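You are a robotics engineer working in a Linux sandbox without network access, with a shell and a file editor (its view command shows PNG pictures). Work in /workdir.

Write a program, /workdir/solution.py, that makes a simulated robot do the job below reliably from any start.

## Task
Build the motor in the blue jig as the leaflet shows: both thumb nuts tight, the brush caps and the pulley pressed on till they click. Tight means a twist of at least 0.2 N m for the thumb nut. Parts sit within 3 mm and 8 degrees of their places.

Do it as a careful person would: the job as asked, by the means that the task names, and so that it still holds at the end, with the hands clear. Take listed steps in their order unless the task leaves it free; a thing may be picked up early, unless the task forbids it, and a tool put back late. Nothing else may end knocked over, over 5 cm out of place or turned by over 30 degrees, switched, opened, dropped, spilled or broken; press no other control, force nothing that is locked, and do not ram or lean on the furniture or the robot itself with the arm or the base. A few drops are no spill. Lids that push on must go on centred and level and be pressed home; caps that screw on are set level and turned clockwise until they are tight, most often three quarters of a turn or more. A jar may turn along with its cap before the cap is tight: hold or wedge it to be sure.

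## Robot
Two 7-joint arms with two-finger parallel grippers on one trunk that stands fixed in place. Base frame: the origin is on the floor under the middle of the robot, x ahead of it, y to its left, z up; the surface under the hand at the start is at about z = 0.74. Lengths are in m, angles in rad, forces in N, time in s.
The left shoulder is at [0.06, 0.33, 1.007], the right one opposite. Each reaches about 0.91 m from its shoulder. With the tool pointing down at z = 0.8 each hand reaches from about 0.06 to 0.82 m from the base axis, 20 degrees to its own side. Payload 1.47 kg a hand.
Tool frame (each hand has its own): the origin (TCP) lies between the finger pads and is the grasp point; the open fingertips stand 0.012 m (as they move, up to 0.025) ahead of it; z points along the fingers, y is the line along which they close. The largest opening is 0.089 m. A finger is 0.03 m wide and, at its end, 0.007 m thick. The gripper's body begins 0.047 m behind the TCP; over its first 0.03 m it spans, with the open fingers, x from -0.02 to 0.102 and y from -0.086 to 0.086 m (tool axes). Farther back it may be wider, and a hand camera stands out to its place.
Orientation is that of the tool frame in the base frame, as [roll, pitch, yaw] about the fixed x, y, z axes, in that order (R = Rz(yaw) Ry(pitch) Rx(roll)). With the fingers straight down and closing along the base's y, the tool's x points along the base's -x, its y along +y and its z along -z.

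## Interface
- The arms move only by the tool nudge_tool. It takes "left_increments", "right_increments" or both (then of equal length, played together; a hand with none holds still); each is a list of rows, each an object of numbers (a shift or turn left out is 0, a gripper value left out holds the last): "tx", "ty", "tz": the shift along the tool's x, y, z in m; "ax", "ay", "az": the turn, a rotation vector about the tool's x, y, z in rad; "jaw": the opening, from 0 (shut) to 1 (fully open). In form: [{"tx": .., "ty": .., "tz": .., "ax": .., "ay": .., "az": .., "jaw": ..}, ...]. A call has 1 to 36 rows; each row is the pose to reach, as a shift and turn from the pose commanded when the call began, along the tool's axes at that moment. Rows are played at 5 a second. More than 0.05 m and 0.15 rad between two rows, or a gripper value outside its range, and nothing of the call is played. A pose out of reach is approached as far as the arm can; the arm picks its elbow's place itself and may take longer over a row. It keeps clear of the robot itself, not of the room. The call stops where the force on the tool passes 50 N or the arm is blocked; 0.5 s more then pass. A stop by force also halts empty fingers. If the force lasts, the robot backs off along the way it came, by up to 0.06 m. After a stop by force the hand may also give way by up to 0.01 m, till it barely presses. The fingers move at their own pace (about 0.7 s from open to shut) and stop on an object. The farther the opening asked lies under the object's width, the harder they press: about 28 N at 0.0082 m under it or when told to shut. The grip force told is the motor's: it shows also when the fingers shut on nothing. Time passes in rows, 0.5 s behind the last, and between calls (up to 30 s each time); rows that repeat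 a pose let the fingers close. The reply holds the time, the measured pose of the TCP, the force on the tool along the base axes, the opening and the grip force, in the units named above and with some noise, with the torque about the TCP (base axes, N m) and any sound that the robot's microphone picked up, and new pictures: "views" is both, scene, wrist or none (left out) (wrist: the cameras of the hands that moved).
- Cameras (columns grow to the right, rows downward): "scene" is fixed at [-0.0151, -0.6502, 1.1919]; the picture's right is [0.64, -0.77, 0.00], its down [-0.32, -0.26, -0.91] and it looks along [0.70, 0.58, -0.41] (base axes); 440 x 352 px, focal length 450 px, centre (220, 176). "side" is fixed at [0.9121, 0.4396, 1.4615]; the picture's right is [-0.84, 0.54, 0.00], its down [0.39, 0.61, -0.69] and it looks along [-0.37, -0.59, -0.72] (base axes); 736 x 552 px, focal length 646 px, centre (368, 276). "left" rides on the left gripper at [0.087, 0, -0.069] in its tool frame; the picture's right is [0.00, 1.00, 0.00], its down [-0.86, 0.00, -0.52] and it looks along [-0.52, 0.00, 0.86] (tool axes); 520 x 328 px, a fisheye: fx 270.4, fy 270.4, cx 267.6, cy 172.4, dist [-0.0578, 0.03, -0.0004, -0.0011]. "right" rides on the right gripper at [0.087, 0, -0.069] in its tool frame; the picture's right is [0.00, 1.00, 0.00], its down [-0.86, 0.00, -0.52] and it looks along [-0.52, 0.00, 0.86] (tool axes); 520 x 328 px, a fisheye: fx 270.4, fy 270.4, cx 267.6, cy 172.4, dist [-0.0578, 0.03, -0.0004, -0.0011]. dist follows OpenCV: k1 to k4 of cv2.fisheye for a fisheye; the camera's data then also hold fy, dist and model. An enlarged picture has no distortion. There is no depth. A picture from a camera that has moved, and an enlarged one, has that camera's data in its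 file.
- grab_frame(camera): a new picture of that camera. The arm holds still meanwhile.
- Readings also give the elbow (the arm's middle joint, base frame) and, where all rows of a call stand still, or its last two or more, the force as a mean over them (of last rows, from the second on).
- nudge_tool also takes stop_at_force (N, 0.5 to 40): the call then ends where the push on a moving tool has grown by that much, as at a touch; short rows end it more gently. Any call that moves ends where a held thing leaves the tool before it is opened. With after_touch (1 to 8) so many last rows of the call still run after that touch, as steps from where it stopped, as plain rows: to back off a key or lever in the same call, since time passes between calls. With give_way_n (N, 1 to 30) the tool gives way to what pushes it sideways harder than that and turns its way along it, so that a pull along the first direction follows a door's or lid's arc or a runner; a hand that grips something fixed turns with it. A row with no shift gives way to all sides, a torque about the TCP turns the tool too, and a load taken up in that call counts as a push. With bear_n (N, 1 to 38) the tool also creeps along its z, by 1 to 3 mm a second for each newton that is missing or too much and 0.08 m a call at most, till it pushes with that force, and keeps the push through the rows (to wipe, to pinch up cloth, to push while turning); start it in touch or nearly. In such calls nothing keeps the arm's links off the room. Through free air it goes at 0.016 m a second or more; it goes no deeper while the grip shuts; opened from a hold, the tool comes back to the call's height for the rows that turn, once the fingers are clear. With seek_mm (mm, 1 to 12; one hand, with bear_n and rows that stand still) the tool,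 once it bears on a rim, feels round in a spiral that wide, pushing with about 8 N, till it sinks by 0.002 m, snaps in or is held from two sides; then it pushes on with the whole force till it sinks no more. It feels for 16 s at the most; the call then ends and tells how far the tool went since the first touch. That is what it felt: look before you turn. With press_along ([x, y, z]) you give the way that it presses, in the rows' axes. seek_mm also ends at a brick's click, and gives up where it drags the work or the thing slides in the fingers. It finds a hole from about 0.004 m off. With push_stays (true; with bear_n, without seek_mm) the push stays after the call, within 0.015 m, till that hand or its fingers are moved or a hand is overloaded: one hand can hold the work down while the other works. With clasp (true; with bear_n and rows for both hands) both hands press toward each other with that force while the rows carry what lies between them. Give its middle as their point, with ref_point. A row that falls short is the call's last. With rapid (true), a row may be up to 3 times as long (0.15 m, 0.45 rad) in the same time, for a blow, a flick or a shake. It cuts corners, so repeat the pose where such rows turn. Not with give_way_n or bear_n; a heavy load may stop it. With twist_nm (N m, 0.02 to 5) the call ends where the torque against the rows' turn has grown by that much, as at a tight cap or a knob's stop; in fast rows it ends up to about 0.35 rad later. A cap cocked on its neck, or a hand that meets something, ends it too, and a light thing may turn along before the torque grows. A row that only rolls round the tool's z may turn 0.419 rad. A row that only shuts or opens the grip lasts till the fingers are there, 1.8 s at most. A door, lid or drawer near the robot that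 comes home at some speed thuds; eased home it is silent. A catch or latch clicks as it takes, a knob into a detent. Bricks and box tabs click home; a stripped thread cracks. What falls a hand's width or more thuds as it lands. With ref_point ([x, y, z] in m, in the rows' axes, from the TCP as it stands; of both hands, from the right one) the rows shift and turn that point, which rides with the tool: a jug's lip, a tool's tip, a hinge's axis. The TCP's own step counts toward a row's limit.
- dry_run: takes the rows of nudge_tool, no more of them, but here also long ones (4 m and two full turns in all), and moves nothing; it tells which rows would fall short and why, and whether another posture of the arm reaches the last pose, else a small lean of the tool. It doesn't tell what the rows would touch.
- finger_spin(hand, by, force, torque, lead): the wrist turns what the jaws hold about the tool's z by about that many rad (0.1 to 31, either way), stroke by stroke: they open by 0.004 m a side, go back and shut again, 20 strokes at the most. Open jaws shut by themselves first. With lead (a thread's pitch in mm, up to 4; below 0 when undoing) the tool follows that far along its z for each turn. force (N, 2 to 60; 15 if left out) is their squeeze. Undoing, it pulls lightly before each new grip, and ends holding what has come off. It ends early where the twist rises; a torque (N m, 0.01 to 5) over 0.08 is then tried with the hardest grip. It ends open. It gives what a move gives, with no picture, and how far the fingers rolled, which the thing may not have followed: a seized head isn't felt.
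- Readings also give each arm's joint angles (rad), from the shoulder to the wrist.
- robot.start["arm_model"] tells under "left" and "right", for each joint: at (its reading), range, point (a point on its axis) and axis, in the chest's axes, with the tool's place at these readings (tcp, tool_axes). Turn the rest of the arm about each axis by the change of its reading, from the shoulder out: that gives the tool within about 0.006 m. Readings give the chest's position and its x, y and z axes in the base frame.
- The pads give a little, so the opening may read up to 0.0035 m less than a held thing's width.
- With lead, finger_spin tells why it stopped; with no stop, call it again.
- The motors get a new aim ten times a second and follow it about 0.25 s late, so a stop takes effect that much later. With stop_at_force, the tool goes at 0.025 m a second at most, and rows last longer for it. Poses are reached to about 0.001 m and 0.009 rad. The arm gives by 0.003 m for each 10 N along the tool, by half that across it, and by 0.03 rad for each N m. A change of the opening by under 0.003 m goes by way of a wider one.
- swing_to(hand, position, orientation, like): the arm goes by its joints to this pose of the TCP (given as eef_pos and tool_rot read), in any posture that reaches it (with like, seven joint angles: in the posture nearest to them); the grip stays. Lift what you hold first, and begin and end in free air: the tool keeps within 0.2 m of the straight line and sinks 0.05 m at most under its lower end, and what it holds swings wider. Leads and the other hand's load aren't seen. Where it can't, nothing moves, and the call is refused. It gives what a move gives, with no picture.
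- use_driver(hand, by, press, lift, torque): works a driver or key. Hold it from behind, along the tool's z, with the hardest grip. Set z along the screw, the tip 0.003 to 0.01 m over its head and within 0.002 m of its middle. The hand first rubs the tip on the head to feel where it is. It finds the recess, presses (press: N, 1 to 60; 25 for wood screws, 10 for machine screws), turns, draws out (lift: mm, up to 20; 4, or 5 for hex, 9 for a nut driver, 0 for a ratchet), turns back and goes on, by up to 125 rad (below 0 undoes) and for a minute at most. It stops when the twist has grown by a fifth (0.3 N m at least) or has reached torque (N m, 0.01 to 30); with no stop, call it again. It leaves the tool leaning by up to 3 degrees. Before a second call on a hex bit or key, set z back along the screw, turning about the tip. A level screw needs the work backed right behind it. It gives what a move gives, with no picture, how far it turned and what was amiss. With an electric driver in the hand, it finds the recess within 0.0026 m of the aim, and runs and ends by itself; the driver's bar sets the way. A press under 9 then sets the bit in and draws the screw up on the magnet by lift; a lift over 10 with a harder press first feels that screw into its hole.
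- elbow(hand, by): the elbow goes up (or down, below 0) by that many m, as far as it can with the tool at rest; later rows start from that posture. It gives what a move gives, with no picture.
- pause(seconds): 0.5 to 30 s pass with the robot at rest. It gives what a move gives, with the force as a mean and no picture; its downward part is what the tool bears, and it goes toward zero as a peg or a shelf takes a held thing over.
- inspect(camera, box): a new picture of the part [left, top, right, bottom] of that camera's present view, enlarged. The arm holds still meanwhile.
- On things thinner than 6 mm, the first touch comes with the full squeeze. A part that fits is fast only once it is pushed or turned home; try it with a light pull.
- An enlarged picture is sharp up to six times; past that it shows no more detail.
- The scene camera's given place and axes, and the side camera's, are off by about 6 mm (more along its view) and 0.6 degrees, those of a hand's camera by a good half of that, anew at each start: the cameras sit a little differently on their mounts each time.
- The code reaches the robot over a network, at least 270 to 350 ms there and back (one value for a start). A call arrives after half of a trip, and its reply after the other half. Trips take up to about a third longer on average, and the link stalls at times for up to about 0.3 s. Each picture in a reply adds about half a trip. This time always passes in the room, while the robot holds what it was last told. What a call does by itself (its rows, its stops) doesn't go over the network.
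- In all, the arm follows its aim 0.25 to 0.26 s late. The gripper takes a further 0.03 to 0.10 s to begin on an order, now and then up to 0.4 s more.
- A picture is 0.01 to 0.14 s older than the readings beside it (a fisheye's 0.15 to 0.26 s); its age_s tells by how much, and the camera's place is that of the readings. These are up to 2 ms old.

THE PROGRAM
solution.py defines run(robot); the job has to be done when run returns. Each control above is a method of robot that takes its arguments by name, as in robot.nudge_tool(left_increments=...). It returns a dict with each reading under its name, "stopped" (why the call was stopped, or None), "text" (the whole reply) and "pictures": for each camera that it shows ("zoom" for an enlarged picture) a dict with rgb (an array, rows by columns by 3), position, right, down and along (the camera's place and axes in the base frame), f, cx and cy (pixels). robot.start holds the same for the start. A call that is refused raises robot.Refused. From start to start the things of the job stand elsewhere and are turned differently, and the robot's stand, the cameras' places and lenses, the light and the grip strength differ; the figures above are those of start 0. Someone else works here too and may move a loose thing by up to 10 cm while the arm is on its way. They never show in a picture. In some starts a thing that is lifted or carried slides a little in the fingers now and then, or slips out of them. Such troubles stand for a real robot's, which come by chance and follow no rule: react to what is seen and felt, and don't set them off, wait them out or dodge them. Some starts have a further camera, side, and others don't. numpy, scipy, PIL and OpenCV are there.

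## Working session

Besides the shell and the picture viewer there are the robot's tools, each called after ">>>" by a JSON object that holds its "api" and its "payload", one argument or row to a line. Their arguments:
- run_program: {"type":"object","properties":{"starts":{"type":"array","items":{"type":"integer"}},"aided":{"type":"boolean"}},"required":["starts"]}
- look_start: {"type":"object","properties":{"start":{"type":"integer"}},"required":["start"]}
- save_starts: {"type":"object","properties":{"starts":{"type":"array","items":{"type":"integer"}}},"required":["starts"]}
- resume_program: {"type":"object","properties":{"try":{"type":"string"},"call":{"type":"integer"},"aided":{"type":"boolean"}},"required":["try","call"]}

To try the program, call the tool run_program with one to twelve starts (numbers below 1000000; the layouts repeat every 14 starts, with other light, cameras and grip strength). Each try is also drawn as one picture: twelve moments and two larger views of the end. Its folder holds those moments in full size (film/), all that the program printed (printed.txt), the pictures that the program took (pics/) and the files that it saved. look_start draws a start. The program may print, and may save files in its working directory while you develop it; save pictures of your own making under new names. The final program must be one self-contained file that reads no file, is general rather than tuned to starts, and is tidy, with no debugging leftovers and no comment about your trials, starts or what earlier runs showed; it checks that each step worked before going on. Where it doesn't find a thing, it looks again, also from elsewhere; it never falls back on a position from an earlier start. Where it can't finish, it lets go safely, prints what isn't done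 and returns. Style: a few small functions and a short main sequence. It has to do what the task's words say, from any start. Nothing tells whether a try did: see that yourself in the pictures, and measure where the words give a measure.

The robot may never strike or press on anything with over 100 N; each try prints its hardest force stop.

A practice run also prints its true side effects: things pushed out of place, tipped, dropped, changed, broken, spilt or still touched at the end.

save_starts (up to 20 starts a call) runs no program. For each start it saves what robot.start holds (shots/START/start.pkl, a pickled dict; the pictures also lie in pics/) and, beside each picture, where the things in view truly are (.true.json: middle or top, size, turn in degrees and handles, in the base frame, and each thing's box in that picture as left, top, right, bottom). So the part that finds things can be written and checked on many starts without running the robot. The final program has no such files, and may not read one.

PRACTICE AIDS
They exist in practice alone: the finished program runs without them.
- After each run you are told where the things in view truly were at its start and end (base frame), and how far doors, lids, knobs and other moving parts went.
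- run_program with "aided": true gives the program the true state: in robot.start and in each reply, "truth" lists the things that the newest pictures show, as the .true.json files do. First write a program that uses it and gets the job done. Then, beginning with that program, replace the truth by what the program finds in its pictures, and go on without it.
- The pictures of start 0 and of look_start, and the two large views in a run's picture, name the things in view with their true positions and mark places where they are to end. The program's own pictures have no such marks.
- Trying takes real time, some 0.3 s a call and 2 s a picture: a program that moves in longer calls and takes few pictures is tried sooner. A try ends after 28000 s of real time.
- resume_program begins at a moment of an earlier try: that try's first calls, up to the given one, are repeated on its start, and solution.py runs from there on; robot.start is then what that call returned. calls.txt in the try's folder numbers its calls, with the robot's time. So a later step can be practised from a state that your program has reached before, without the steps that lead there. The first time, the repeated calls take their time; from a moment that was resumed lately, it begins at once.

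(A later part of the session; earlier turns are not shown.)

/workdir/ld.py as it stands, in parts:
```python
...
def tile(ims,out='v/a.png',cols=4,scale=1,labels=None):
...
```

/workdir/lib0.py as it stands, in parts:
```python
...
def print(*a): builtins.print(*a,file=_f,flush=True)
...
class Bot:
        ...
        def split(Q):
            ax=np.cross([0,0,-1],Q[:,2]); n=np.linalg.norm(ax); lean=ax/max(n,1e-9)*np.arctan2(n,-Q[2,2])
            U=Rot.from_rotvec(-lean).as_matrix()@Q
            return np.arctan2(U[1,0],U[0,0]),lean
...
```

View /workdir/runs/036_start102/film.png

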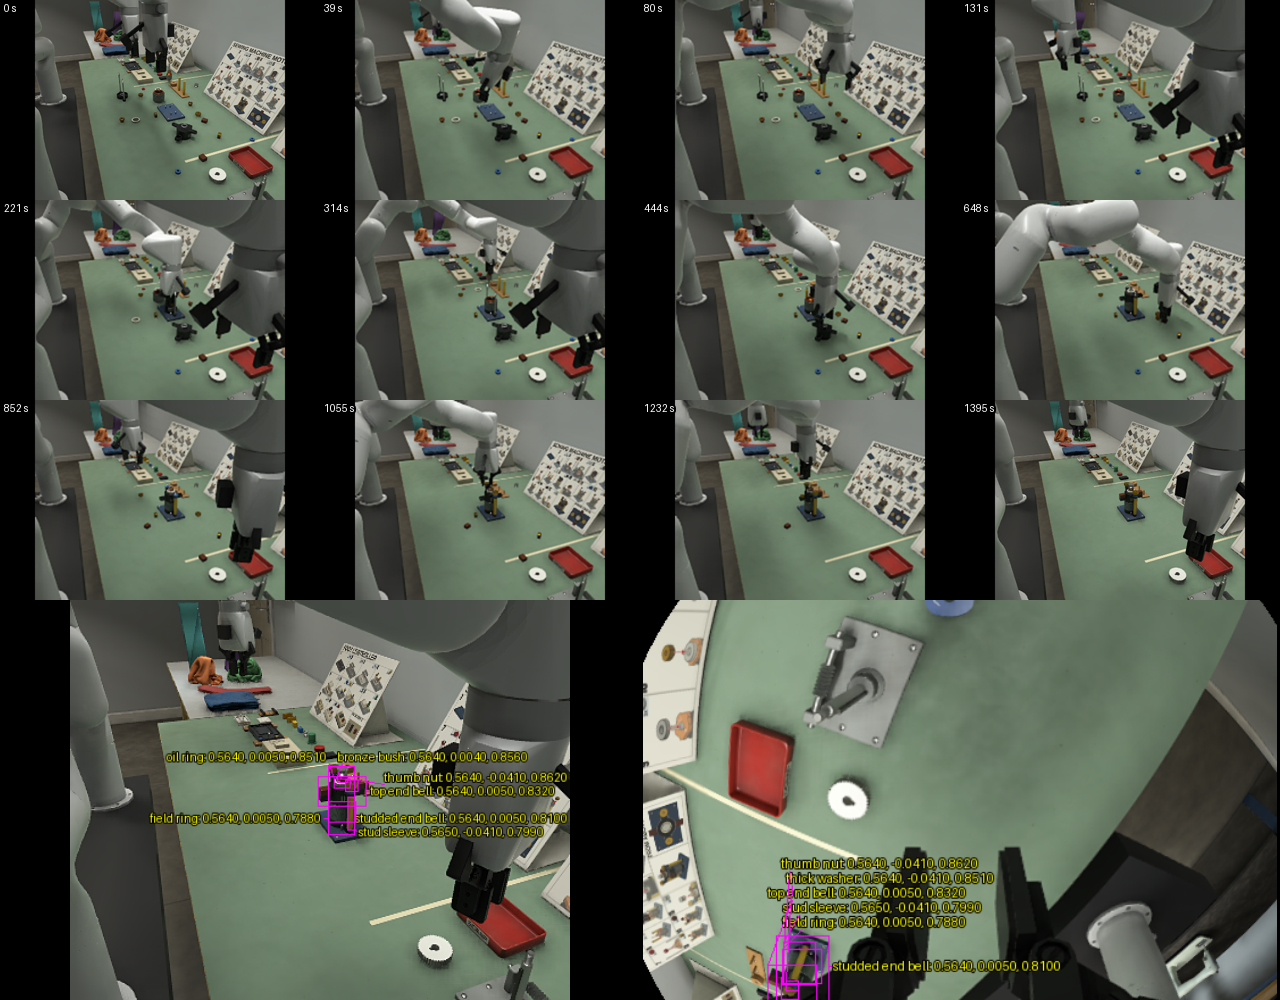

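```bash
cd /workdir && cat > t.py <<'E'
from ld import *
S=[93,94,95,96,97,98,99,100,101,102,103,105]
tile([cv2.resize(np.array(Image.open(sorted(glob.glob('runs/036_start%d/pics/*_zoom.png'%s))[-1]).convert('RGB')),(380,380),interpolation=cv2.INTER_AREA) for s in S],cols=4,labels=S)
for s in S:
    L=[l.split() for l in open('runs/036_start%d/calls.txt'%s)]; runs=[];n=0
    for l in L:
        if l[-1]=='nudge_tool': n+=1
        else: runs.append(n); n=0
    print(s,'strokes about',[(r-3)//2 for r in runs if r>=15])
E
python3 t.py
```

```text
93 strokes about [8, 7]
94 strokes about [12, 17]
95 strokes about [8, 7]
96 strokes about [19, 20]
97 strokes about [8, 7]
98 strokes about [10, 8]
99 strokes about [8, 7]
100 strokes about [8, 7]
101 strokes about [8, 10]
102 strokes about [8, 10]
103 strokes about [18, 18]
105 strokes about [7, 7]
```

View /workdir/v/a.png

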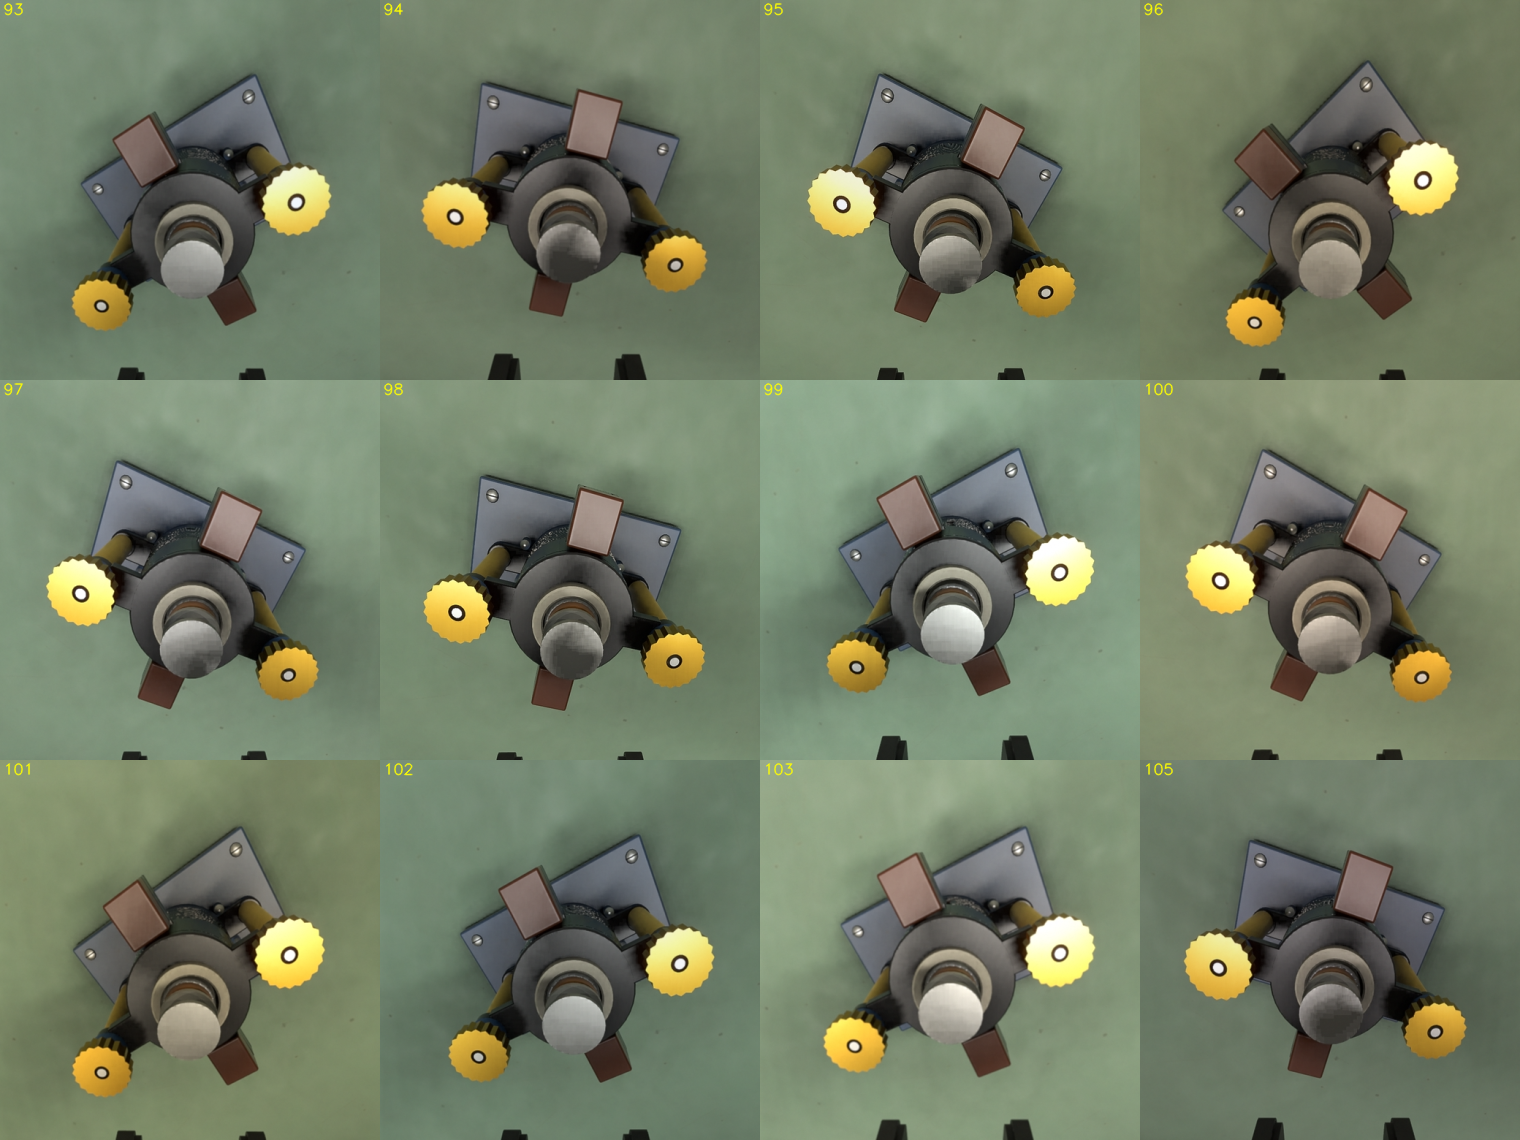

